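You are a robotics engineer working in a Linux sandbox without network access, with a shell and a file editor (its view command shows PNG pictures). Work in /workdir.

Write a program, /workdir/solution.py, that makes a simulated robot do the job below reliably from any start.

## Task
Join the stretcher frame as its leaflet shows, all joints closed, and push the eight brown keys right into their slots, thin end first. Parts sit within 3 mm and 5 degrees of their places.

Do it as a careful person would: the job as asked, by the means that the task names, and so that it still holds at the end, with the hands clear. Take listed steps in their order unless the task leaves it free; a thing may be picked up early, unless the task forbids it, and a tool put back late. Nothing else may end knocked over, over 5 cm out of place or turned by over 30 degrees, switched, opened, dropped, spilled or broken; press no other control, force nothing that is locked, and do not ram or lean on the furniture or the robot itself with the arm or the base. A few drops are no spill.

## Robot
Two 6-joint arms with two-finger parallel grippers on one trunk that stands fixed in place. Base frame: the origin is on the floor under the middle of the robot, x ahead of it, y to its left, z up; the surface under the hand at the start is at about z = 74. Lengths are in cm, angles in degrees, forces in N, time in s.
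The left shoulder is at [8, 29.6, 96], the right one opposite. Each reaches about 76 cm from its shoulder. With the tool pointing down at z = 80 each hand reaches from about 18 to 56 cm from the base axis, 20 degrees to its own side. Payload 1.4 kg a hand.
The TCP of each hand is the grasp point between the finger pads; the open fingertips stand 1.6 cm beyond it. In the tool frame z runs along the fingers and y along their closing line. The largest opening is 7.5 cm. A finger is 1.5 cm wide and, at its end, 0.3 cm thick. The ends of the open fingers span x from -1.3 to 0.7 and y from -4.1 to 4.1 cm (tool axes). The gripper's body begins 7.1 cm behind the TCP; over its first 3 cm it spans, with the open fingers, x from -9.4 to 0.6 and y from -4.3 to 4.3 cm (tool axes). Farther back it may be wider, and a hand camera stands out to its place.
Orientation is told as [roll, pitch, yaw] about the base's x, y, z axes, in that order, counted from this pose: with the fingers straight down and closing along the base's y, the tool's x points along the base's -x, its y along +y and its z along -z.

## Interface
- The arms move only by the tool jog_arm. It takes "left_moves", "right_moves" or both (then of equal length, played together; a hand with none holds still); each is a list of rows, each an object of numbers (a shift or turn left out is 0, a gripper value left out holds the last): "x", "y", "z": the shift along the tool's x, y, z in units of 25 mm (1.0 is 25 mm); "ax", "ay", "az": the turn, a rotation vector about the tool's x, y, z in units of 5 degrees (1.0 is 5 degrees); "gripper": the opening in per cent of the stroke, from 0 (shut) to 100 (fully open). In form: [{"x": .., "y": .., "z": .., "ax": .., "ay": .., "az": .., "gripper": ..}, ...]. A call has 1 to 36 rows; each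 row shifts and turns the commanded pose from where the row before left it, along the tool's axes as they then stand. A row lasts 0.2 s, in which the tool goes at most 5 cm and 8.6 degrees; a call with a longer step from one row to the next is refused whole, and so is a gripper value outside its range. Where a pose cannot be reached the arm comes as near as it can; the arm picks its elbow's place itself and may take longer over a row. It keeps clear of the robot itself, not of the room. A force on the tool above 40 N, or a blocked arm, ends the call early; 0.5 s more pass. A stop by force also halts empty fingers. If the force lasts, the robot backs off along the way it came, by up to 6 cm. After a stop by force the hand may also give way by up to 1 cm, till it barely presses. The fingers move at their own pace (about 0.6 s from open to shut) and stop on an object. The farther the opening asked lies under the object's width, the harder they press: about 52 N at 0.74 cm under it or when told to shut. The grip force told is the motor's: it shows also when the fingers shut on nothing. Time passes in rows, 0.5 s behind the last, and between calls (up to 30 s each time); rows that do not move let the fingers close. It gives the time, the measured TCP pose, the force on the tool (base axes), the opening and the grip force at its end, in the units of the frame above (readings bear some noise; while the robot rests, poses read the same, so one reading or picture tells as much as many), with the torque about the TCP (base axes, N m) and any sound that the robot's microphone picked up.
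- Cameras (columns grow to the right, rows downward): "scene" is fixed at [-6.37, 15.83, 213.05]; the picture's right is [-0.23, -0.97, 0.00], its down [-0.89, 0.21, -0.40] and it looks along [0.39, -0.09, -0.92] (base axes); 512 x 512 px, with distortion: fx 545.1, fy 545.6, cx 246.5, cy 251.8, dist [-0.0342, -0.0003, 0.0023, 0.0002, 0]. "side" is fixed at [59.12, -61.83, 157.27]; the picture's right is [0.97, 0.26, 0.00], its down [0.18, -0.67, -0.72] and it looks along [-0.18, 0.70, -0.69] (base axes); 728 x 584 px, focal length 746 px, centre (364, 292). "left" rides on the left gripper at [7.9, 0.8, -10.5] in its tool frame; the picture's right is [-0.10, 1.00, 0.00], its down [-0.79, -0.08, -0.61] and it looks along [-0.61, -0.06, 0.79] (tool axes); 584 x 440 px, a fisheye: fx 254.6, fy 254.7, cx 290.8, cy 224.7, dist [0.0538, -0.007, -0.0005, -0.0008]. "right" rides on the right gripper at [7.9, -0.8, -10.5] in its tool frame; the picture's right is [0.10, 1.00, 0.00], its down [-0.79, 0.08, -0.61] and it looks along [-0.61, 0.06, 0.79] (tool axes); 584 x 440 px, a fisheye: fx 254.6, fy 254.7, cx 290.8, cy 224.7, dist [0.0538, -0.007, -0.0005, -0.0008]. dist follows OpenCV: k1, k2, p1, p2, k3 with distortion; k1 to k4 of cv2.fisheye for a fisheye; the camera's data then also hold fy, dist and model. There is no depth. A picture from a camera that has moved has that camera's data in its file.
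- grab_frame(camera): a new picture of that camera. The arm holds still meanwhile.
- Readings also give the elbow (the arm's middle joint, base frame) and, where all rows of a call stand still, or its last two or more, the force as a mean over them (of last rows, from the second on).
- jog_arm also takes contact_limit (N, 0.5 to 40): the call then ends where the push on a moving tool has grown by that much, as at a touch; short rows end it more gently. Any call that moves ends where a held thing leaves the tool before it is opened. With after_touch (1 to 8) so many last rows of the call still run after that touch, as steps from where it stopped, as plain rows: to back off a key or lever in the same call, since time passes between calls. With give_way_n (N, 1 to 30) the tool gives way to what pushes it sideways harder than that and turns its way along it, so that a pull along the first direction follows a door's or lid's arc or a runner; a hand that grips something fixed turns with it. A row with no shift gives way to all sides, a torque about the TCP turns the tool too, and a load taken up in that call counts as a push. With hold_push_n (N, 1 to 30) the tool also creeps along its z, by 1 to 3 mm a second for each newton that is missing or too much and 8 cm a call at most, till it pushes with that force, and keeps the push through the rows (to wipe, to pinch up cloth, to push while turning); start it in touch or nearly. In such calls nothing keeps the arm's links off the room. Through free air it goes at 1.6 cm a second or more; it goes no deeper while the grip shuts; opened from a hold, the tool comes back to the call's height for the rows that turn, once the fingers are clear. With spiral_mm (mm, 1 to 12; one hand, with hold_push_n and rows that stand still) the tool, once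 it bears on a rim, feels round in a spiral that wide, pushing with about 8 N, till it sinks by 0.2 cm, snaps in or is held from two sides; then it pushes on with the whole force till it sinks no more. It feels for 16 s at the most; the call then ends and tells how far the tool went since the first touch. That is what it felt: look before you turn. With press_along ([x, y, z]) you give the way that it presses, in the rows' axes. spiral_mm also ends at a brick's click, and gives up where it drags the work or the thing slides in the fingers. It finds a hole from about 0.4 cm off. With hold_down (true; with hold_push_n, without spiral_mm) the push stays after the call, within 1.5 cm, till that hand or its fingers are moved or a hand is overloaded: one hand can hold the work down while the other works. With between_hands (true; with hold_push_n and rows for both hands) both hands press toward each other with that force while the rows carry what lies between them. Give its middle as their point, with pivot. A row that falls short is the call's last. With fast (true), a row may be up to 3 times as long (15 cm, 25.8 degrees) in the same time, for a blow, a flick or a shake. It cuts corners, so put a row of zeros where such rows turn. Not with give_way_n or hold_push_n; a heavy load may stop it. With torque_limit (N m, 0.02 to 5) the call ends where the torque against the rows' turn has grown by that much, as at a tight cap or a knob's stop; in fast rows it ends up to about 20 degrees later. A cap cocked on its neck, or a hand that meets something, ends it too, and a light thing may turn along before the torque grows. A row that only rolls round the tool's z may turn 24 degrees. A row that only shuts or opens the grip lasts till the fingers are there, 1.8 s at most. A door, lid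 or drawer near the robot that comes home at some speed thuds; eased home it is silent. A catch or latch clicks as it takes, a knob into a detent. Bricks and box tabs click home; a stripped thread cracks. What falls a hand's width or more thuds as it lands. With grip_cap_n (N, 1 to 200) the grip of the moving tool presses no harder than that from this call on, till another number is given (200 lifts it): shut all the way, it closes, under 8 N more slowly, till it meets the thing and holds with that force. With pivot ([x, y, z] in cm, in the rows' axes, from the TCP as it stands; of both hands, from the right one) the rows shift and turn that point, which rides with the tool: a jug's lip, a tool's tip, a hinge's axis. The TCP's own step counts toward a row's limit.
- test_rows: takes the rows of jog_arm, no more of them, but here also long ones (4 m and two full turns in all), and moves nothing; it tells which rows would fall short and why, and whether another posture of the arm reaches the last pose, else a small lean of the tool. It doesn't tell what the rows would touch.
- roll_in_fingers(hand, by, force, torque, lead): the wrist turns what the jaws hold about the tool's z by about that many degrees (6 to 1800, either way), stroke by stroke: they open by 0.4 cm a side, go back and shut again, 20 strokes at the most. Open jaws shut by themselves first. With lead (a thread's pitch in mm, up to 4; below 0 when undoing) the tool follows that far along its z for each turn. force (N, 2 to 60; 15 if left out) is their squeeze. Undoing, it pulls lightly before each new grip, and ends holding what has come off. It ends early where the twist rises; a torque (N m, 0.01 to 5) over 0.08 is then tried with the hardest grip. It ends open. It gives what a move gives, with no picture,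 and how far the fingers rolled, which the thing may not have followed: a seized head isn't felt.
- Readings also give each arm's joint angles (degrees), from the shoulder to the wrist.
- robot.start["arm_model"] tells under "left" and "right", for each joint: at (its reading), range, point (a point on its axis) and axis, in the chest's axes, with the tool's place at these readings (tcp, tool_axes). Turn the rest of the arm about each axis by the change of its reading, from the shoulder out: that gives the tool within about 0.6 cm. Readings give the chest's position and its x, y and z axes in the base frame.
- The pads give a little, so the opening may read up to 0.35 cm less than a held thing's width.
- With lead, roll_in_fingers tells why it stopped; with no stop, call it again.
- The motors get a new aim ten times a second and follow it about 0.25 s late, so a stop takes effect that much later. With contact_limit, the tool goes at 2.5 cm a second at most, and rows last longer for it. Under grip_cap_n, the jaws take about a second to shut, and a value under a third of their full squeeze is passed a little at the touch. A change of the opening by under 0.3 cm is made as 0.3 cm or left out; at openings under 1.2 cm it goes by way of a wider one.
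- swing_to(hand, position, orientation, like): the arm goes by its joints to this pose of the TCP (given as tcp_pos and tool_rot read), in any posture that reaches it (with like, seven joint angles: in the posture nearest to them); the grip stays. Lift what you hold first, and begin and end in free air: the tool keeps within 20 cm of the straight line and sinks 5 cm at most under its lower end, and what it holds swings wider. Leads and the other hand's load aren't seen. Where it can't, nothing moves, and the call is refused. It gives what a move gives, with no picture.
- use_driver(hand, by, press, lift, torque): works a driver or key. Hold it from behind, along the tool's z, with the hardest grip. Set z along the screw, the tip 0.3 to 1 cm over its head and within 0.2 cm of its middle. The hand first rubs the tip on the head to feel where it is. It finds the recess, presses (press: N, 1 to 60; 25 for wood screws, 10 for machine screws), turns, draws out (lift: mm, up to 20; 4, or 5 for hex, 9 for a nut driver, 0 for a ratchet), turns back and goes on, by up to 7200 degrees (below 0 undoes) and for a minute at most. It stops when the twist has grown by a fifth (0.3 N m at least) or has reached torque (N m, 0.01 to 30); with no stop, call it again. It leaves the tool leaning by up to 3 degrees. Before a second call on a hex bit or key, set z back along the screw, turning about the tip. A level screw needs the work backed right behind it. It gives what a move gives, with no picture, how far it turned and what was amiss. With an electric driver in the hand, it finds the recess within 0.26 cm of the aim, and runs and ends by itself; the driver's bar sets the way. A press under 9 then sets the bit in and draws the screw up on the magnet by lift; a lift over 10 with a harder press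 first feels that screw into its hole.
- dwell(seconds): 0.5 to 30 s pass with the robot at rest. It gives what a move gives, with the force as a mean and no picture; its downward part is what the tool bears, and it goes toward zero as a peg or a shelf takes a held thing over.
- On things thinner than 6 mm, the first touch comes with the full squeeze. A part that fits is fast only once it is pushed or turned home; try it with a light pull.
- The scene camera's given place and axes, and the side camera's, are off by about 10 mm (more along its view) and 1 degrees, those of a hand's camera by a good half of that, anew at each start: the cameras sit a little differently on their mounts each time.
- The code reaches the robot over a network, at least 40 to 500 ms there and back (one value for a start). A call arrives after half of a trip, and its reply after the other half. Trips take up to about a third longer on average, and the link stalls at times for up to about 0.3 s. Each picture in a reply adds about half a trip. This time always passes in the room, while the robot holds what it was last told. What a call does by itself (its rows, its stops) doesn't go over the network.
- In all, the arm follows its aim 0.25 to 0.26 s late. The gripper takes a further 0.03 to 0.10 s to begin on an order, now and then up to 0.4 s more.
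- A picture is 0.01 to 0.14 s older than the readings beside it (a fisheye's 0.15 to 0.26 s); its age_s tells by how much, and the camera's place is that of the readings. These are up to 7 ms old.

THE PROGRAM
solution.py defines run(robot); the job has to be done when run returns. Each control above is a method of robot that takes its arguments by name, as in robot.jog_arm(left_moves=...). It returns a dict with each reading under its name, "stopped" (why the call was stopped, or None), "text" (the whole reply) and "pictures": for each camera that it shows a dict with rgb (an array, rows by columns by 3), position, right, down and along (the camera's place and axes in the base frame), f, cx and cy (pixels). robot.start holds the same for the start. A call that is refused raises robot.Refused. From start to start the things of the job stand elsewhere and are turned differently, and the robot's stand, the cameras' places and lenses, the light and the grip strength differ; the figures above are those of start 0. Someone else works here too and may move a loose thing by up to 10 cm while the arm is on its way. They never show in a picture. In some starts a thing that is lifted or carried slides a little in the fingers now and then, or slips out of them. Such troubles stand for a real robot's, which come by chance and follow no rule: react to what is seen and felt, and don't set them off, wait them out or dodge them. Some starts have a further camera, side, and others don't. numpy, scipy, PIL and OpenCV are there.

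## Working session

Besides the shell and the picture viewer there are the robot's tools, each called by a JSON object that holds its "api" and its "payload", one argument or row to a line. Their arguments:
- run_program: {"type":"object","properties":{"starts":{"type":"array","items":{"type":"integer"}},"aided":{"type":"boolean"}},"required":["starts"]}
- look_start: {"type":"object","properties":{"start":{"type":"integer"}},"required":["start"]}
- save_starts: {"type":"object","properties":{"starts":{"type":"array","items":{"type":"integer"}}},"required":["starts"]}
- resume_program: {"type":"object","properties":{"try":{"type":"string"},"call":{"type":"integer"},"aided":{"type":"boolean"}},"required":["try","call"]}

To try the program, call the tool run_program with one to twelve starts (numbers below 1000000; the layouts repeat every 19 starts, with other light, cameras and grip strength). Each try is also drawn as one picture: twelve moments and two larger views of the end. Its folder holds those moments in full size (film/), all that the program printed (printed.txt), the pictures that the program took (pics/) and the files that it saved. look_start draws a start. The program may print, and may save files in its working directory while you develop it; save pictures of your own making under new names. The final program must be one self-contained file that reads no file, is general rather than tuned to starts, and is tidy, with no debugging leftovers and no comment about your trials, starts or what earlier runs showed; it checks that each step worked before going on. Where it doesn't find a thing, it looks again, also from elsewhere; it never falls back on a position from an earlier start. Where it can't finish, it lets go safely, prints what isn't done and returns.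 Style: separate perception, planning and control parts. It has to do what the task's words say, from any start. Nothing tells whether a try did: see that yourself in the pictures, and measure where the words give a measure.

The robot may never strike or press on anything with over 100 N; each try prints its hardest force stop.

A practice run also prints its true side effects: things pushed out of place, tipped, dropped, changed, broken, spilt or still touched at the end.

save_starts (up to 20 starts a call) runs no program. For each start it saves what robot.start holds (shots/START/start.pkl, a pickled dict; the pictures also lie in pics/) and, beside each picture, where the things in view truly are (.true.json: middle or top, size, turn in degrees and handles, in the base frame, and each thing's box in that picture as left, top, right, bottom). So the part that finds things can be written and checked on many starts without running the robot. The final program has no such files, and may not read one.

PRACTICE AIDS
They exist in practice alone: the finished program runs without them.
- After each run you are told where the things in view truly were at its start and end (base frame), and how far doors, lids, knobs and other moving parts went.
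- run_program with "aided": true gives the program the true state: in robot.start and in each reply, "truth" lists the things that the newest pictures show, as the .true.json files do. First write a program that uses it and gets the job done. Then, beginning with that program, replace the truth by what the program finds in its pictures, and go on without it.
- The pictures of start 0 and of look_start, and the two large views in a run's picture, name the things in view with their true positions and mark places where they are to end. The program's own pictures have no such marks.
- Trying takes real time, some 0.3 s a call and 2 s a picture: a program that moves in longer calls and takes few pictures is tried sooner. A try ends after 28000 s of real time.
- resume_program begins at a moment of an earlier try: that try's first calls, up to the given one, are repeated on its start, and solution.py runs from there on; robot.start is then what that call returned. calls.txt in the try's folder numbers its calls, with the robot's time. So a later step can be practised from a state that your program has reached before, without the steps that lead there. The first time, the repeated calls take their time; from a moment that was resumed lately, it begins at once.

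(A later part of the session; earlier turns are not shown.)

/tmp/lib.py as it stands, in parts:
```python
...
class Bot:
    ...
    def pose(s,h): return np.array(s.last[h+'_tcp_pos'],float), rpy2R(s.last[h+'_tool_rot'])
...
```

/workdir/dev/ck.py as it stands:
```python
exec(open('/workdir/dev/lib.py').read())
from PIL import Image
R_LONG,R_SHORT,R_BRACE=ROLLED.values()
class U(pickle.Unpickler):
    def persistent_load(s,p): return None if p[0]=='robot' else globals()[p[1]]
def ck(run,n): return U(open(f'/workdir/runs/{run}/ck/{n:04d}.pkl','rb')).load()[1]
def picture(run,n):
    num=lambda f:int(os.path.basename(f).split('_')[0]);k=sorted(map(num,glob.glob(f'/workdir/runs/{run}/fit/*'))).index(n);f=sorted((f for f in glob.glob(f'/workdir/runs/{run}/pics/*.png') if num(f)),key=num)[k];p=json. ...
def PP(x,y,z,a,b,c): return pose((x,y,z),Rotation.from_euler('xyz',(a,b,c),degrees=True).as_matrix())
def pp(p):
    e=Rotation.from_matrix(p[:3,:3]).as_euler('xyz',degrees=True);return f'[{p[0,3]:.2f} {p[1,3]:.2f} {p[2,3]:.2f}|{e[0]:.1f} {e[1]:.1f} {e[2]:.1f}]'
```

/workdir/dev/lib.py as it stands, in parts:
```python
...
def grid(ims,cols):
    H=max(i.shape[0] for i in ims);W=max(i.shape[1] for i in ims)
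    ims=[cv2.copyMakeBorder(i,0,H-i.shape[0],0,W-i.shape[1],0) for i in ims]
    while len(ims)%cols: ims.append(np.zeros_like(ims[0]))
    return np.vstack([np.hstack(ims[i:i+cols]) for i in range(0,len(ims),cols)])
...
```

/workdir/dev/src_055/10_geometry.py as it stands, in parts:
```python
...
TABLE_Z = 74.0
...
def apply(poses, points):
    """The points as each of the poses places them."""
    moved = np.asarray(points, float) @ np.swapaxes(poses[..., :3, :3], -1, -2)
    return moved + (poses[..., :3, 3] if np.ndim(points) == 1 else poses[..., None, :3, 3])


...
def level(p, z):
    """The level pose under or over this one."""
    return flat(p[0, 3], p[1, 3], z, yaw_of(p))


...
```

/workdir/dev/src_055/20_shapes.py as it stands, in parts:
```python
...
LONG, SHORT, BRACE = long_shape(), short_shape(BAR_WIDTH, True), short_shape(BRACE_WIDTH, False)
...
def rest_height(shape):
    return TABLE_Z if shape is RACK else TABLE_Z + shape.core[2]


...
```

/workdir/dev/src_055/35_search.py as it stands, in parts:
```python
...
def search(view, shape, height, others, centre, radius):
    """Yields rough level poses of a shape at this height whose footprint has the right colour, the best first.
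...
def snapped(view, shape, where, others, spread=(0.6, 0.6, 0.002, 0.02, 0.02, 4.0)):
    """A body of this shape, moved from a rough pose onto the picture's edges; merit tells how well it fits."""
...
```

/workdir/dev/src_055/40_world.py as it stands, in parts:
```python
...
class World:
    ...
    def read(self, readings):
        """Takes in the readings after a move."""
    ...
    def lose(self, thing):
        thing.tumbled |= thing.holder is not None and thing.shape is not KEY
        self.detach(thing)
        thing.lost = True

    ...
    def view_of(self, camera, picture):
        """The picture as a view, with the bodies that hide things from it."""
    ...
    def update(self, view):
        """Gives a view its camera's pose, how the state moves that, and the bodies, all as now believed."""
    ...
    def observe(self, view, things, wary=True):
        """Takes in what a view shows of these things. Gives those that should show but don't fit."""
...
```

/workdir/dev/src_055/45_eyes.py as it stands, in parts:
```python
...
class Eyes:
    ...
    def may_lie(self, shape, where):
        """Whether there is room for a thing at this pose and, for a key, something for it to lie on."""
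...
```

View /workdir/pics/m.png

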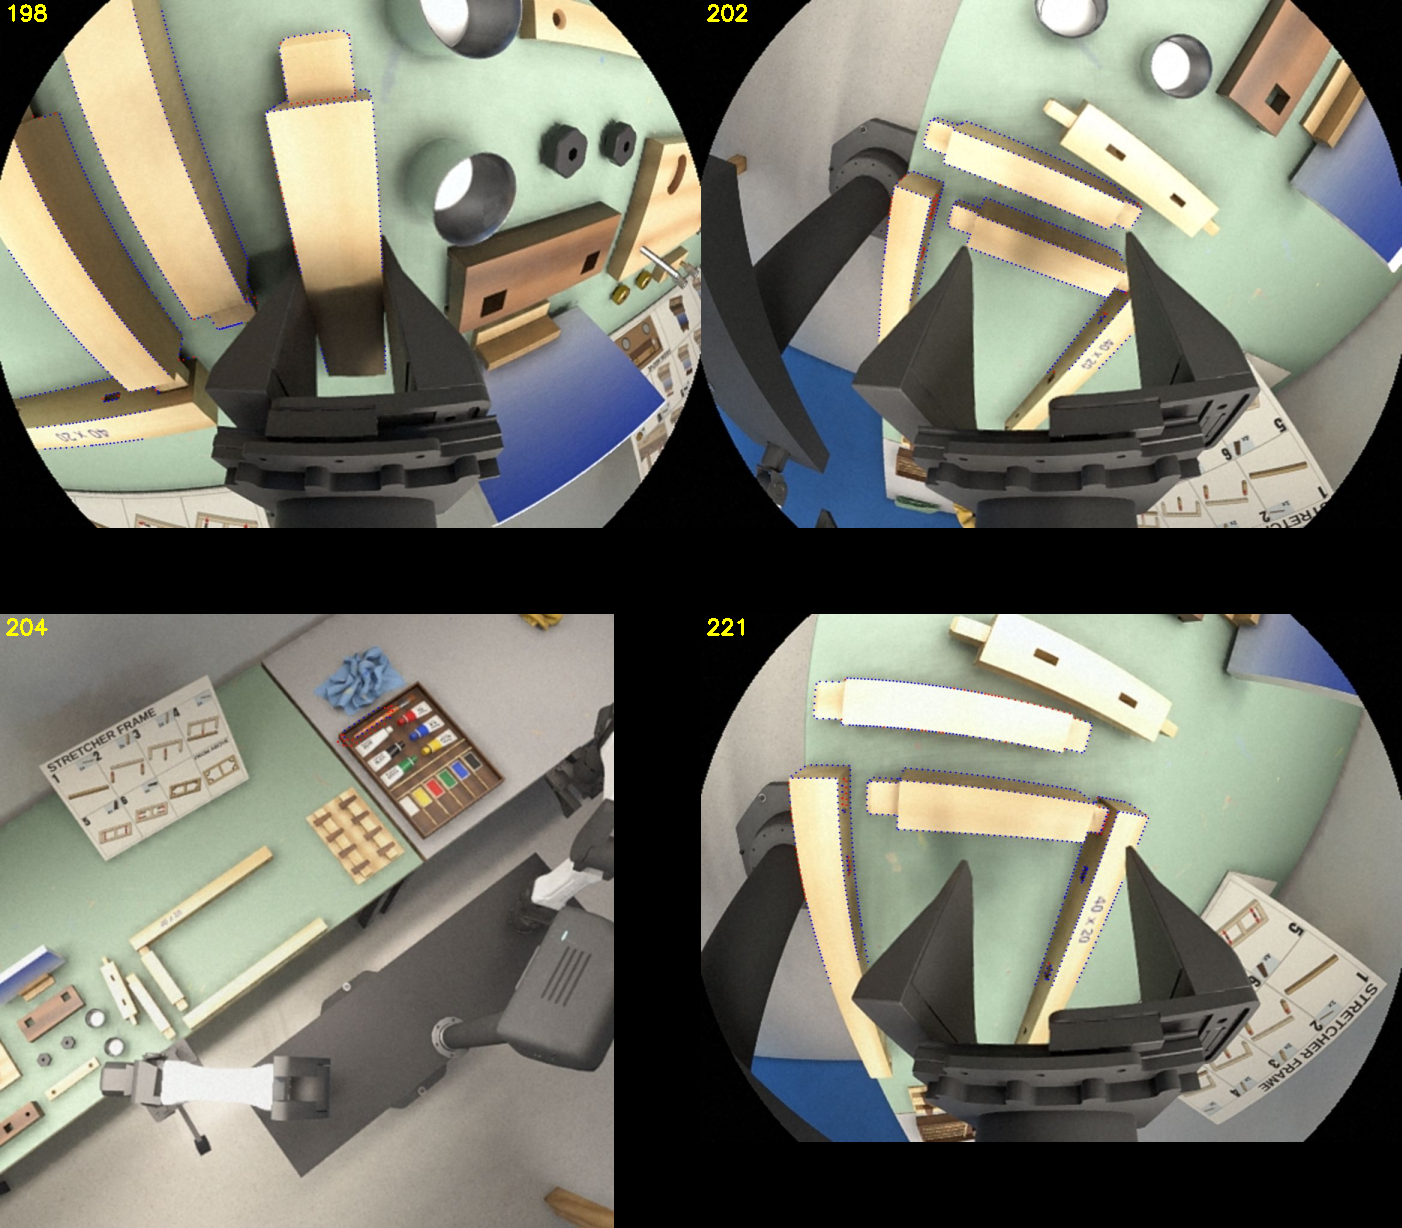

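```bash
cd /workdir; cat src/35_search.py; cat src/45_eyes.py
```

```text
# ======================================================================================
# Perception: finding parts anywhere in a picture, and telling them apart
# ======================================================================================


def silhouette(view, bodies):
    """The pixels that these bodies cover."""
    mask = np.zeros(view.usable.shape, np.uint8)
    for body in bodies:
        place = view.local(body)
        for corners in body.shape.corners:
            steps = np.linspace(0, 1, 9)[:, None, None]
            points = apply(place, corners[:4] + steps * (corners[4:] - corners[:4]))
            for piece in zip(points, points[1:]):
                piece = np.vstack(piece)
                piece = piece[piece[:, 2] > 0.5]
                if len(piece) > 2:
                    cv2.fillConvexPoly(mask, cv2.convexHull(np.rint(view.pixels(piece)).astype(np.int32)), 1)
    return mask


def overhead(view, image, xs, ys, z):
    """An image as it lies on a level grid; rows follow x and columns y."""
    points = np.stack(np.broadcast_arrays(xs[:, None], ys[None], z), -1)
    return sample(image.astype(np.float32), view.project(points))


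def disc(radius):
    size = 2 * int(round(radius)) + 1
    return cv2.getStructuringElement(cv2.MORPH_ELLIPSE, (size, size))


@functools.cache
def stencil(shape, yaw, step):
    """Weights that are positive on a shape's footprint and negative on a ring around it."""
    corners = apply(flat(0, 0, 0, yaw), shape.corners)[..., 1::-1] / step
    half = int(np.abs(corners).max()) + 5
    inside = np.zeros((2 * half + 1,) * 2, np.uint8)
    for block in corners:
        cv2.fillConvexPoly(inside, cv2.convexHull(np.rint(16 * (block + half)).astype(np.int32)), 1, shift=4)
    ring, core = cv2.dilate(inside, disc(3)) - inside, cv2.erode(inside, disc(1))
    return (core / core.sum() - ring / ring.sum()).astype(np.float32)


def search(view, shape, height, others, centre, radius):
    """Yields rough level poses of a shape at this height whose footprint has the right colour, the best first.

    Only the square of this radius about the centre is searched; others are the bodies that are accounted for.
    """
    length, width = 2 * shape.half[:2]
    step = 0.16 if shape is KEY else 0.33
    xs, ys = (np.arange(c - radius - length / 2, c + radius + length / 2, step) for c in centre[:2])
    if shape is KEY:
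        image, others = view.colours.key, [body for body in others if body.shape.material[0] != WOOD]
    else:
        image = cv2.morphologyEx(view.colours.wood, cv2.MORPH_CLOSE, disc(4 if view.fisheye else 1))
    hidden = np.maximum(silhouette(view, others), ~view.usable)
    levels = height + 0.8 * shape.corners[0, :2, 2]
    column = np.min([overhead(view, np.maximum(image, hidden), xs, ys, z) for z in levels], 0)
    unknown = np.min([overhead(view, hidden, xs, ys, z) for z in levels], 0)
    evidence = column * (2 - unknown) - 1
    yaws = np.arange(0, 180, 2 if shape.kind is LONG else 6)
    scores = np.array([cv2.filter2D(evidence, -1, stencil(shape, yaw, step)) for yaw in yaws])
    best, cells = scores.max(0), np.stack(np.broadcast_arrays(xs[:, None], ys, height), -1)
    while best.max() > 1.1:
        i, j = np.unravel_index(best.argmax(), best.shape)
        found = flat(*cells[i, j], yaws[scores[:, i, j].argmax()])
        near = np.abs(apply(inverse(found), cells))
        best[(near[..., 0] < 0.7 * length) & (near[..., 1] < 0.9 * width)] = 0
        yield found


def snapped(view, shape, where, others, spread=(0.6, 0.6, 0.002, 0.02, 0.02, 4.0)):
    """A body of this shape, moved from a rough pose onto the picture's edges; merit tells how well it fits."""
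    body, axes = Body(shape, where), both(where[:3, :3])
    scenery = [Body(other.shape, other.pose, other.rides, traced=False) for other in others]
    _, outline = fit(view, [body] + scenery, [body], axes @ spread_of(*spread) @ axes.T,
                     (12, 8, 5, 3, 2) if view.fisheye else (4, 3, 2, 2))
    body.merit = float(np.mean(outline.good / (1 + (outline.error / 0.4) ** 2))) if body.shown else 0.0
    return body


def best_fit(view, shapes, where, others):
    """Like snapped, for the best of several shapes; a bar is taken to lie on its side only if that is plain."""
    bodies = [snapped(view, shape, level(where, rest_height(shape)) if shape.kind in ROLLED else where, others)
              for shape in shapes]
    return max(bodies, key=lambda body: body.merit - 0.08 * (body.shape is not body.shape.kind))


def slid(view, body, others):
    """A bar that fits only in part may lie farther along itself; gives the best fit of that kind."""
    if body.shape.kind not in ROLLED or not 0.35 < body.share < 0.85:
        return body
    bodies = [snapped(view, body.shape, body.pose @ pose((step, 0, 0)), others) for step in (1.3, -1.3, 2.7, -2.7, 4.2, -4.2)]
    return max([body] + bodies, key=lambda other: other.merit + 0.08 * (other is body))


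def surface(view, body, points):
    """Where points on a body's surface lie in the picture, and whether each is in plain sight."""
    local = apply(view.local(body), points.reshape(-1, 3))
    distance, _, _ = cast(view, view.bodies, unit(local))
    pixels = view.pixels(local)
    seen = view.inside(pixels) & (np.abs(distance - np.linalg.norm(local, axis=1)) < 0.15)
    return pixels.reshape(points.shape[:-1] + (2,)), seen.reshape(points.shape[:-1])


def absent(view, body):
    """Whether the place where a body's top should show has plainly not its colour."""
    pixels, seen = surface(view, body, lattice(np.linspace(-0.9, 0.9, 16), (-0.2, 0.2), [1]) * body.shape.core)
    colours = view.colours
    colour = sample(colours.key if body.shape is KEY else np.maximum(colours.wood, colours.glare), pixels)
    return seen.sum() >= 8 and colour[seen].mean() < 0.6


def hole_cue(view, body):
    """Evidence that a bar's holes are in the face that its pose names (above 0) or in the opposite one.

    A face that looks blank counts for little, since a hole seen from above shows its lit floor.
    """
    evidence = 0.0
    patch = lattice((0.0, -1.9, 1.9), [0], np.linspace(-0.4, 0.4, 5)).reshape(3, 5, 3)
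    for side in (1, -1):
        for centre in body.shape.holes[np.abs(body.shape.holes[:, 0]) < CORNER_AT - 1]:
            pixels, seen = surface(view, body, centre * (1, side, 1) + patch)
            if seen.all() and norm(pixels[0, -1] - pixels[0, 0]) > 3:
                bright = np.log(sample(view.rgb, pixels)[..., :2].mean(2) + 5)
                evidence += side * np.clip(((bright[1:].min(0) - bright[0]).max() - 0.12) / 0.2, -0.1, 1)
    return evidence


def holes_on_top(view, bar):
    """Whether a bar that lies on its side has its holes up."""
    return hole_cue(view, Body(bar.shape.kind, bar.pose @ pose(matrix=rot((90, 0, 0))))) > 0.4


def stamp_cue(view, body):
    """How much darker and bluer than elsewhere the most inked stretch of a long bar's top is."""
    across = np.linspace(-1.2, 1.2, 13)
    points = lattice(np.arange(-18, 18.1, 0.2), across, [BAR_HEIGHT / 2]).reshape(-1, len(across), 3)
    pixels, seen = surface(view, body, points)
    seen = seen.all(1) & (np.linalg.norm(pixels[:, -1] - pixels[:, 0], axis=1) > 5)
    if seen.sum() < 60:
        return 0.0
    logs = np.log(sample(view.rgb, pixels[seen]) + 5)
    contrast = logs[:, 3:-3] - logs[:, [0, 1, -2, -1]].mean(1, keepdims=True)
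    contrast -= np.median(contrast, 0)
    ink = np.minimum(-contrast[..., 0], contrast[..., 2] - contrast[..., 0]).mean(1)
    return np.convolve(ink, np.ones(25) / 25, "valid").max()


# ======================================================================================
# Perception: the bench's free area, and keeping every part in sight
# ======================================================================================

CELL = 0.25
MAP_X, MAP_Y = np.arange(5, 100, CELL), np.arange(-70, 80, CELL)
SURE_HEIGHT, TALLEST = 79.5, 93.0       # an unknown thing is taken to reach the first, and may reach the second
KEY_HEIGHTS = KEY_THICK / 2 + np.array([TABLE_Z + RACK_TOP, TABLE_Z, BAR_TOP, TABLE_Z + RACK_PLATE])


def cells_of(points):
    """Index of the map's cells under points."""
    return tuple(np.clip(((points[..., k] - axis[0]) / CELL + 0.5).astype(np.int32), 0, len(axis) - 1)
                 for k, axis in enumerate((MAP_X, MAP_Y)))


class Terrain:
    """Where the bench is bare, and how high the things that aren't the job's may reach, from a scene picture."""

    def __init__(self, view, things):
        bare = self.bare_pixels(view, things)
        self.top = np.full((len(MAP_X), len(MAP_Y)), TALLEST, np.float32)
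        for z in (90, 87, 84, 82, SURE_HEIGHT, TABLE_Z):
            self.top[overhead(view, bare, MAP_X, MAP_Y, z) > 0.5] = z
        green = overhead(view, view.colours.bench, MAP_X, MAP_Y, TABLE_Z) > 0.5
        green = cv2.morphologyEx(green.astype(np.uint8), cv2.MORPH_OPEN, disc(2))
        columns = green.sum(0) * CELL > 15
        if not columns.any():
            raise Setback("the bench can't be made out")
        ys, starts = MAP_Y[columns], MAP_X[green.argmax(0)[columns]]
        lines = lattice(np.arange(10, 45, 0.2), np.linspace(-0.06, 0.06, 25))
        votes = np.exp(-((lines[:, :1] + lines[:, 1:] * ys - starts) / 0.3) ** 2).sum(1)
        front, slope = lines[votes.argmax()]
        inward = MAP_X[:, None] - front - slope * MAP_Y
        self.bench = (self.top == TABLE_Z) & (inward > 0) & (MAP_Y > ys.min()) & (MAP_Y < ys.max())
        self.top[inward < 1.5] = TABLE_Z

    @staticmethod
    def bare_pixels(view, things):
        """The pixels that show the bench or a known part. A shiny thing's wall mirrors the bench, but dimly."""
        bench, light = view.colours.bench, view.rgb[..., 1]
        known = cv2.dilate(silhouette(view, things), disc(3)) > 0
        bare = cv2.morphologyEx(((bench > 0.5) | known).astype(np.uint8), cv2.MORPH_CLOSE, disc(3))
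        dim = light * cv2.GaussianBlur(bench, (0, 0), 15) < 0.85 * cv2.GaussianBlur(bench * light, (0, 0), 15)
        bare[dim & ~known & (cv2.erode(bare, disc(7)) == 0)] = 0
        bare = cv2.morphologyEx(bare, cv2.MORPH_CLOSE, disc(2))
        return cv2.morphologyEx(bare, cv2.MORPH_OPEN, disc(3)) * view.usable


class Eyes:
    """Takes pictures, keeps the world up to date with them and finds parts that are not where they were."""

    def __init__(self, robot):
        self.robot, self.world = robot, World(robot.start)
        self.terrain = None

    def look(self, camera):
        world = self.world
        view = world.view_of(camera, self.robot.grab_frame(camera=camera)["pictures"][camera])
        misfits = world.observe(view, world.things)
        if self.regroup(view, view.seen + misfits):
            view.seen = []
            misfits = world.observe(view, world.things)
        found = [bar for bar in world.loose_bars if bar in view.seen + misfits and self.follow_along(view, bar)]
        found += [thing for thing in misfits if thing not in found and self.follow(view, thing)]
        found += self.find_lost(view)
        if found:
            world.observe(view, found, wary=False)
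        self.tell_apart(view)
        view.misfits = [thing for thing in misfits if thing not in view.seen]
        return view

    def survey(self):
        """Looks at the whole bench from the fixed camera."""
        view = self.look("scene")
        if self.terrain is None or not any(thing.lost for thing in self.world.all):
            self.terrain = Terrain(view, self.world.things)

    def regroup(self, view, shown):
        """Where the joined bars fit badly, tries whether they have been pushed as a whole; tells whether they have."""
        world = self.world
        bars = [bar for bar in world.joined if bar.shape is not KEY and not (bar.holder or bar.lost)]
        if not view.hand or not any(bar.shown > 40 and bar.share < 0.72 for bar in bars if bar in shown):
            return False
        scenery = [Body(body.shape, body.pose, body.rides, traced=False) for body in view.bodies if body not in world.joined]

        def fitted(motion):
            bodies = [Body(bar.shape, motion @ bar.pose) for bar in bars]
            fit(view, bodies + scenery, bodies, spread_of(*(0.3, 0.3, 0.002, 0.02, 0.02, 1.5) * len(bars)))
            return sum(body.matched for body in bodies) / max(sum(body.shown for body in bodies), 1)

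        group = [Body(bar.shape, bar.pose) for bar in bars]
        middle = np.mean([bar.pose[:3, 3] for bar in bars], 0)
        motion = align(view, group + scenery, group, np.array((2.5, 2.5, 0, 0, 0, 4)), middle)
        if fitted(motion) < fitted(np.eye(4)) + 0.1:
            return False
        for bar in bars:
            bar.pose = motion @ bar.pose
            world.loosen([bar], (0.3, 0.3, 0, 0, 0, 1.5))
        world.loosen(bars, (0.5, 0.5, 0, 0, 0, 2))
        return True

    def follow_along(self, view, bar):
        """Tries for a bar that fits its place only in part whether it lies farther along itself."""
        if bar.shown < 30 or not 0.3 < bar.share < 0.8:
            return False
        others = [body for body in view.bodies if body is not bar]
        body = slid(view, snapped(view, bar.shape, bar.pose, others), others)
        if body.share < max(bar.share + 0.15, 0.72) or norm((body.pose - bar.pose)[:2, 3]) < 1.0:
            return False
        self.adopt(view, bar, body)
        return True

    def follow(self, view, thing):
        """Tries for a thing that doesn't fit its place whether it lies close by; it is lost if it is plainly gone."""
        if thing.holder:
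            return self.follow_load(view, thing)
        if thing.shown < 15 or not (view.hand or absent(view, thing)):
            return False
        shapes = [thing.shape.kind, ROLLED[thing.shape.kind]] if thing.tumbled else [thing.shape]
        body = best_fit(view, shapes, thing.pose, [body for body in view.bodies if body is not thing])
        if view.hand and body.share > 0.7 and body.matched >= 15:
            self.world.unsettle(thing)
            if not thing.host:
                thing.shape, thing.pose = body.shape, body.pose
            return True
        if thing.shape is RACK:
            gone = view.hand and thing.shown >= 100 and body.share < 0.3
        else:
            unlike = view.hand and thing in self.world.loose_bars and thing.shown >= 40 and body.share < 0.5
            gone = unlike or (not thing.driven and absent(view, thing))
        if gone:
            self.world.lose(thing)
            self.world.update(view)
        return False

    def follow_load(self, view, thing):
        """Finds a part that has slid or tipped in the fingers."""
        tool, others = thing.holder.tool, [body for body in view.bodies if body is not thing]
        tip = 15 if thing.shape is KEY else 5
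        slips = lattice([0], [0], (0, 0.5) if thing.shape is KEY else (0, 0.7, 1.4, 2.1), [0], (0, tip, -tip), [0])
        bodies = [snapped(view, thing.shape, tool @ nudged(pose(), slip) @ thing.grip, others,
                          (0.8, 0.03, 0.4, 0.3, tip / 2, 0.3)) for slip in slips]
        body = max(bodies, key=lambda body: body.merit + 0.2 * (body is bodies[0]))
        if body.share > 0.7:
            thing.grip = inverse(tool) @ body.pose
            self.world.carry()
        self.world.unsettle(thing)
        return True

    def find_lost(self, view):
        """Searches a picture for the lost things: near their last place, or all over the bench."""
        found = []
        for group in ([self.world.rack], self.world.longs, self.world.pieces, self.world.keys):
            lost = [thing for thing in group if thing.lost]
            if not lost:
                continue
            if group is self.world.keys and not self.world.rack.lost and all(key.pose is None for key in lost):
                centre, radius = self.world.rack.pose[:3, 3], 12
            elif view.hand:
                centre, radius = apply(view.pose, (0, 0, view.pose[2, 3] - TABLE_Z)), 22
            else:
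                centre, radius = np.array([52.0, 8.0]), 50
            for body in sorted(self.sightings(view, lost, centre, radius), key=lambda b: -b.merit):
                if lost and self.may_lie(body.shape, body.pose):
                    thing = min(lost, key=lambda t: 0 if t.pose is None else norm(t.pose[:2, 3] - body.pose[:2, 3]))
                    self.adopt(view, thing, body)
                    found.append(thing)
                    lost.remove(thing)
        return found

    def sightings(self, view, lost, centre, radius):
        """Yields the bodies like the lost things that a picture shows beside those that are accounted for."""
        shape = lost[0].shape.kind
        shapes = [SHORT, BRACE] if shape in (SHORT, BRACE) else [shape]
        shapes += [ROLLED[thing.shape.kind] for thing in lost if thing.tumbled]
        for thing in lost:
            if view.hand and thing in self.world.joined and shape is not KEY:
                body = snapped(view, thing.shape, thing.pose, view.bodies)
                if body.share > 0.7 and body.matched >= 40:
                    yield body
        for height in KEY_HEIGHTS if shape is KEY else [rest_height(shape)]:
            for rough in itertools.islice(search(view, shapes[0], height, view.bodies, centre, radius), 14):
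                if not self.may_lie(shape, rough):
                    continue
                body = max((best_fit(view, shapes, rough @ flat(0, 0, 0, end), view.bodies)
                            for end in ((0, 180) if shape is KEY else (0,))), key=lambda body: body.merit)
                body = slid(view, body, view.bodies)
                if body.merit > (0.5 if view.hand else 0.25 if shape is RACK else 0.4) and body.matched >= 8:
                    yield body

    def stray(self, view, centre):
        """The rough pose of the unknown brown patch nearest to a point: a key that leans or stands on its edge."""
        step, height = 0.1, TABLE_Z + 0.9
        xs, ys = centre[:2, None] + np.arange(-11, 11, step)
        cells = lattice(xs, ys, [height])
        known = silhouette(view, [Body(RAILS, body.pose) if body.shape is RACK else body for body in view.bodies])
        brown = view.colours.key * (cv2.dilate(known, disc(2)) == 0) * view.usable
        brown = (overhead(view, brown, xs, ys, height) > 0.5) & self.terrain.bench[cells_of(cells)].reshape(len(xs), -1)
        count, labels = cv2.connectedComponents(cv2.morphologyEx(brown.astype(np.uint8), cv2.MORPH_OPEN, disc(1)))
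        options = []
        for patch in (cells[labels.ravel() == k] for k in range(1, count)):
            axis = np.linalg.eigh(np.cov(patch[:, :2].T))[1][:, 1]
            if len(patch) * step ** 2 > 1.0 and np.ptp(patch[:, :2] @ axis) < 3 * KEY_HALF:
                options.append(flat(*patch.mean(0), np.degrees(np.arctan2(axis[1], axis[0]))))
        return min(options, key=lambda where: norm(where[:3, 3] - centre), default=None)

    def may_lie(self, shape, where):
        """Whether there is room for a thing at this pose and, for a key, something for it to lie on."""
        spine = apply(where, lattice(np.linspace(-0.7, 0.7, 9) * shape.half[0], [0], [0]))
        support = TABLE_Z
        for other in self.world.things:
            local = np.abs(apply(inverse(other.pose), spine))
            over = (local[:, :2] < other.shape.core[:2]).all(1) & (other.holder is None)
            if over.any() and (shape is KEY) == (other.shape is KEY):
                return False
            if over[4]:
                on_rail = abs(local[4, 1] - RAIL_AT) < RAIL_WIDTH / 2
                support = TABLE_Z + (RACK_TOP if on_rail else RACK_PLATE) if other.shape is RACK else BAR_TOP
        if shape is not KEY:
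            return True
        ring = cells_of(apply(where, lattice((-2.5, 0, 2.5), (-2, 2), [0])))
        if support == TABLE_Z and (self.terrain is None or self.terrain.bench[ring].mean() < 0.8):
            return False
        return abs(where[2, 3] - KEY_THICK / 2 - support) < 0.1

    def adopt(self, view, thing, body):
        """Takes a body that was found in a picture for a lost thing."""
        where = body.pose
        if thing.pose is not None and thing.shape is not KEY and where[:3, 0] @ thing.pose[:3, 0] < 0:
            where = where @ flat(0, 0, 0, 180)
        rough = 3.0 if thing.pose is None else 1.5
        fallen = thing.shape is KEY and thing.pose is not None and where[2, 3] > TABLE_Z + KEY_THICK
        askew = (0.3, 4, 4) if fallen else (0.003, 0.02, 0.02)
        if thing.pose is None:
            thing.shape = body.shape
        elif thing.tumbled:
            thing.shape = thing.shape.kind if body.shape is body.shape.kind else ROLLED[thing.shape.kind]
            where = level(where, rest_height(thing.shape))
        self.world.put(thing, where, (rough, rough, *askew, 6))
        thing.facing = min(thing.facing, 1.0)
        self.world.update(view)

    def tell_apart(self, view):
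        """Gathers evidence on which bar is stamped, which piece is the brace and where the holes face."""
        world = self.world
        seen = [thing for thing in view.seen if not (thing.holder or thing.lost or thing.tumbled)]
        for bar in set(seen) & set(world.longs):
            bar.stamp = max(bar.stamp, stamp_cue(view, bar))
        if not self.brace_known() and all(piece.shape is piece.shape.kind for piece in world.pieces):
            for piece in set(seen) & set(world.pieces):
                others = [body for body in view.bodies if body is not piece]
                brace, short = (snapped(view, shape, piece.pose, others) for shape in (BRACE, SHORT))
                piece.narrow += (brace.merit - short.merit) * min(short.shown / 100, 1)
            for piece in world.pieces:
                shape = BRACE if piece is max(world.pieces, key=lambda p: p.narrow) else SHORT
                if shape is not piece.shape and not piece.lost:
                    world.loosen([piece], (0.3, 0.3, 0, 0, 0, 1))
                piece.shape = shape
        for bar in seen:
            if view.hand and bar.shape in (LONG, SHORT):
                bar.facing = min(bar.facing + hole_cue(view, bar), 8.0)
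                if bar.facing < 0 and not any(key.host is bar for key in world.keys):
                    bar.pose, bar.facing = bar.pose @ flat(0, 0, 0, 180), -bar.facing

    def brace_known(self):
        second, first = sorted(piece.narrow for piece in self.world.pieces)[1:]
        return first - second > 0.8

    def stamp_known(self):
        other, stamped = sorted(bar.stamp for bar in self.world.longs)
        return stamped > 0.025 and stamped > 2 * other
```

```bash
cd /workdir; cat dev/lib.py | head -20; cat > /tmp/d1.py <<'EOF'
exec(open('/workdir/dev/ck.py').read())
run='055_start96'
for c,n in ((200,202),(202,204),(219,221)):
    J=ck(run,c);E=J.eyes;W=E.world
    p,cam=picture(run,n)
    print(c,n,cam,[(t.lost,t.tumbled) for t in W.pieces])
    if cam!='scene':
        print(' hand pose at ck differs, use picture pose')
    view=W.view_of(cam,p)
    W.observe(view,W.things)
    lost=[t for t in W.pieces if t.lost] or [W.pieces[-1]]
    if not lost[0].lost: W.lose(lost[0]);W.update(view)
    if view.hand: centre,radius=apply(view.pose,(0,0,view.pose[2,3]-TABLE_Z)),22
    else: centre,radius=np.array([52.,8.]),50
    print(' centre',centre)
    for rough in itertools.islice(search(view,SHORT,rest_height(SHORT),view.bodies,centre,radius),14):
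        print('  rough',pp(rough),E.may_lie(SHORT,rough))
        for sh in (SHORT,BRACE,R_SHORT):
            b=snapped(view,sh,level(rough,rest_height(sh)),view.bodies);print('      ',pp(b.pose),round(b.merit,2),b.matched,b.shown)
EOF
python3 /tmp/d1.py
```

```text
import glob,os,pickle,json,sys,time
def source(upto='99'):
    return ''.join(open(f).read() for f in sorted(glob.glob('/workdir/src/*.py')) if os.path.basename(f)[:2]<=upto)
exec(compile(source(os.environ.get('UPTO','99')),'solution','exec'))
def draw(view,bodies,outline=None,sc=2,crop=None):
    im=cv2.resize(view.rgb.astype(np.uint8)[...,::-1],None,fx=sc,fy=sc,interpolation=cv2.INTER_CUBIC)
    o=outline or Outline(view,bodies)
    px=view.pixels(o.points(view,bodies))
    g=getattr(o,'good',np.ones(len(px),bool))
    for p,k in zip(px,g):
        cv2.circle(im,tuple(np.rint(((p+.5)*sc-.5)*16).astype(int).tolist()),16,(255,0,0) if k else (0,0,255),-1,cv2.LINE_AA,4)
    if crop: im=im[crop[1]*sc:crop[3]*sc,crop[0]*sc:crop[2]*sc]
    return im
def grid(ims,cols):
    H=max(i.shape[0] for i in ims);W=max(i.shape[1] for i in ims)
    ims=[cv2.copyMakeBorder(i,0,H-i.shape[0],0,W-i.shape[1],0) for i in ims]
    while len(ims)%cols: ims.append(np.zeros_like(ims[0]))
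    return np.vstack([np.hstack(ims[i:i+cols]) for i in range(0,len(ims),cols)])
def true_pose(t):
    n=t['name'];x,y,z=t['centre'];a=t['yaw']
200 202 left [(False, False), (False, False), (True, True)]
 hand pose at ck differs, use picture pose
 centre [52.89 54.69 78.44]
  rough [53.57 56.03 75.70|0.0 0.0 48.0] True
       [53.68 55.93 75.70|-0.0 0.0 50.7] 0.21 30 123
       [53.76 56.02 75.70|0.0 0.0 48.1] 0.31 40 95
       [53.37 55.40 75.60|-0.0 0.0 50.7] 0.24 34 113
202 204 scene [(False, False), (False, False), (True, True)]
 centre [52.  8.]
  rough [68.57 -36.48 75.70|0.0 0.0 90.0] True
       [68.68 -36.65 75.70|-0.0 -0.0 89.6] 0.32 27 52
       [69.04 -36.55 75.70|-0.0 -0.0 89.4] 0.25 23 43
       [68.71 -36.38 75.60|-0.0 0.0 89.3] 0.42 21 45
219 221 left [(False, False), (False, False), (False, True)]
 hand pose at ck differs, use picture pose
 centre [30.61 51.03 81.02]
```

```bash
cd /workdir; grep -n "class Colours" -A48 src/30_edges.py; cat > /tmp/d2.py <<'EOF'
exec(open('/workdir/dev/ck.py').read())
run='055_start96';ims=[]
for c,n in ((200,202),(202,204),(219,221)):
    J=ck(run,c);E=J.eyes;W=E.world
    p,cam=picture(run,n)
    view=W.view_of(cam,p)
    ims+=[view.rgb.astype(np.uint8)[...,::-1],np.dstack([255*view.colours.glare,255*view.colours.wood,0*view.colours.wood]).astype(np.uint8)]
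cv2.imwrite('pics/m.png',grid(ims,2))
EOF
python3 /tmp/d2.py
```

```text
243:class Colours:
244-    """Maps of how much each pixel looks like bench, pale wood or a brown key, judged against the bench's hue.
245-
246-    Where a pixel glares, it is too bright for its hue to tell; if it outshines the bench around it, it is wood.
247-    """
248-
249-    def __init__(self, view):
250-        smooth = cv2.GaussianBlur(view.rgb, (0, 0), 0.8)
251-        logs = np.log(smooth + 5)
252-        red, yellow = logs[..., 0] - logs[..., 1], logs[..., 1] - logs[..., 2]
253-        green = (yellow - red > 0.11) & (smooth[..., 1] > 70) & (smooth.max(2) < 250) & view.usable
254-        counts, edges = np.histogram(red[green], np.arange(-0.5, 0.13, 0.02))
255-        peaks = (counts >= 0.2 * counts.max()) & (counts == maximum_filter1d(counts, 7))
256-        green &= np.abs(red - edges[peaks.argmax()] - 0.01) < 0.04      # of the greenish hues, the bench's is the coolest
257-        if not green.any():
258-            green = view.usable
259-        red, yellow, bright = (image - np.median(image[green]) for image in (red, yellow, logs[..., 1]))
260-        lit = (ramp(smooth.max(2), 25, 50) * view.usable).astype(np.float32)
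261-        self.bench = lit * ramp(-np.abs(red + 0.02), -0.13, -0.07) * ramp(yellow, -0.12, -0.06)
262-        self.wood = lit * ramp(red, 0.05, 0.12) * ramp(yellow + 0.1 * ramp(bright, 0.1, 0.25), -0.06, 0.02)
263-        self.key = lit * ramp(red - 0.6 * yellow, 0.17, 0.24) * ramp(-bright, 0.0, 0.2) * (red < 0.6)
264-        self.glare = ramp(smooth[..., :2].min(2), 240, 250)
265-        if not view.fisheye:
266-            weight, around = (cv2.GaussianBlur(self.bench * image, (0, 0), 15) for image in (1, logs[..., 0]))
267-            excess = logs[..., 0] - around / (weight + 1e-3)
268-            sheen = ramp(smooth[..., 0], 230, 245) * ramp(weight, 0.2, 0.35) * ramp(excess, 0.07, 0.13)
269-            self.bench, self.wood = self.bench * (1 - sheen), np.maximum(self.wood, lit * sheen)
270-
271-
272-def align(view, bodies, group, spread, pivot):
273-    """Searches widely for the motion of a group of bodies that makes their outline part wood from bench.
274-
275-    The group is shifted, and turned about the pivot, within the spread. Gives the motion as a pose.
276-    """
277-    outline = Outline(view, bodies, 8.0)
278-    pairs = np.sort(outline.looks, axis=0)
279-    use = (pairs[0] == BENCH) & (pairs[1] <= BROWN) & np.array([b in group for b in bodies])[outline.body]
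280-    if use.sum() < 12:
281-        return np.eye(4)
282-    points = apply(view.pose, outline.points(view, bodies)[use])
283-    inward = outline.normals[use] * np.where(outline.looks[0, use] == BENCH, 1, -1)[:, None]
284-    contrast = view.colours.wood - view.colours.bench
285-    random = np.random.default_rng(0)
286-    spread = np.maximum(spread, 1e-4)
287-    steps, width = np.zeros((1, 6)), spread.copy()
288-    for count, blur in ((1200, 7), (500, 6), (400, 5), (300, 4), (300, 3), (300, 2.5), (200, 2), (200, 2)):
289-        blur = blur if view.fisheye else max(blur / 2, 1.5)
290-        image = cv2.GaussianBlur(contrast, (0, 0), blur)
291-        drawn = steps[random.integers(len(steps), size=count)] + random.normal(size=(count, 6)) * width
```

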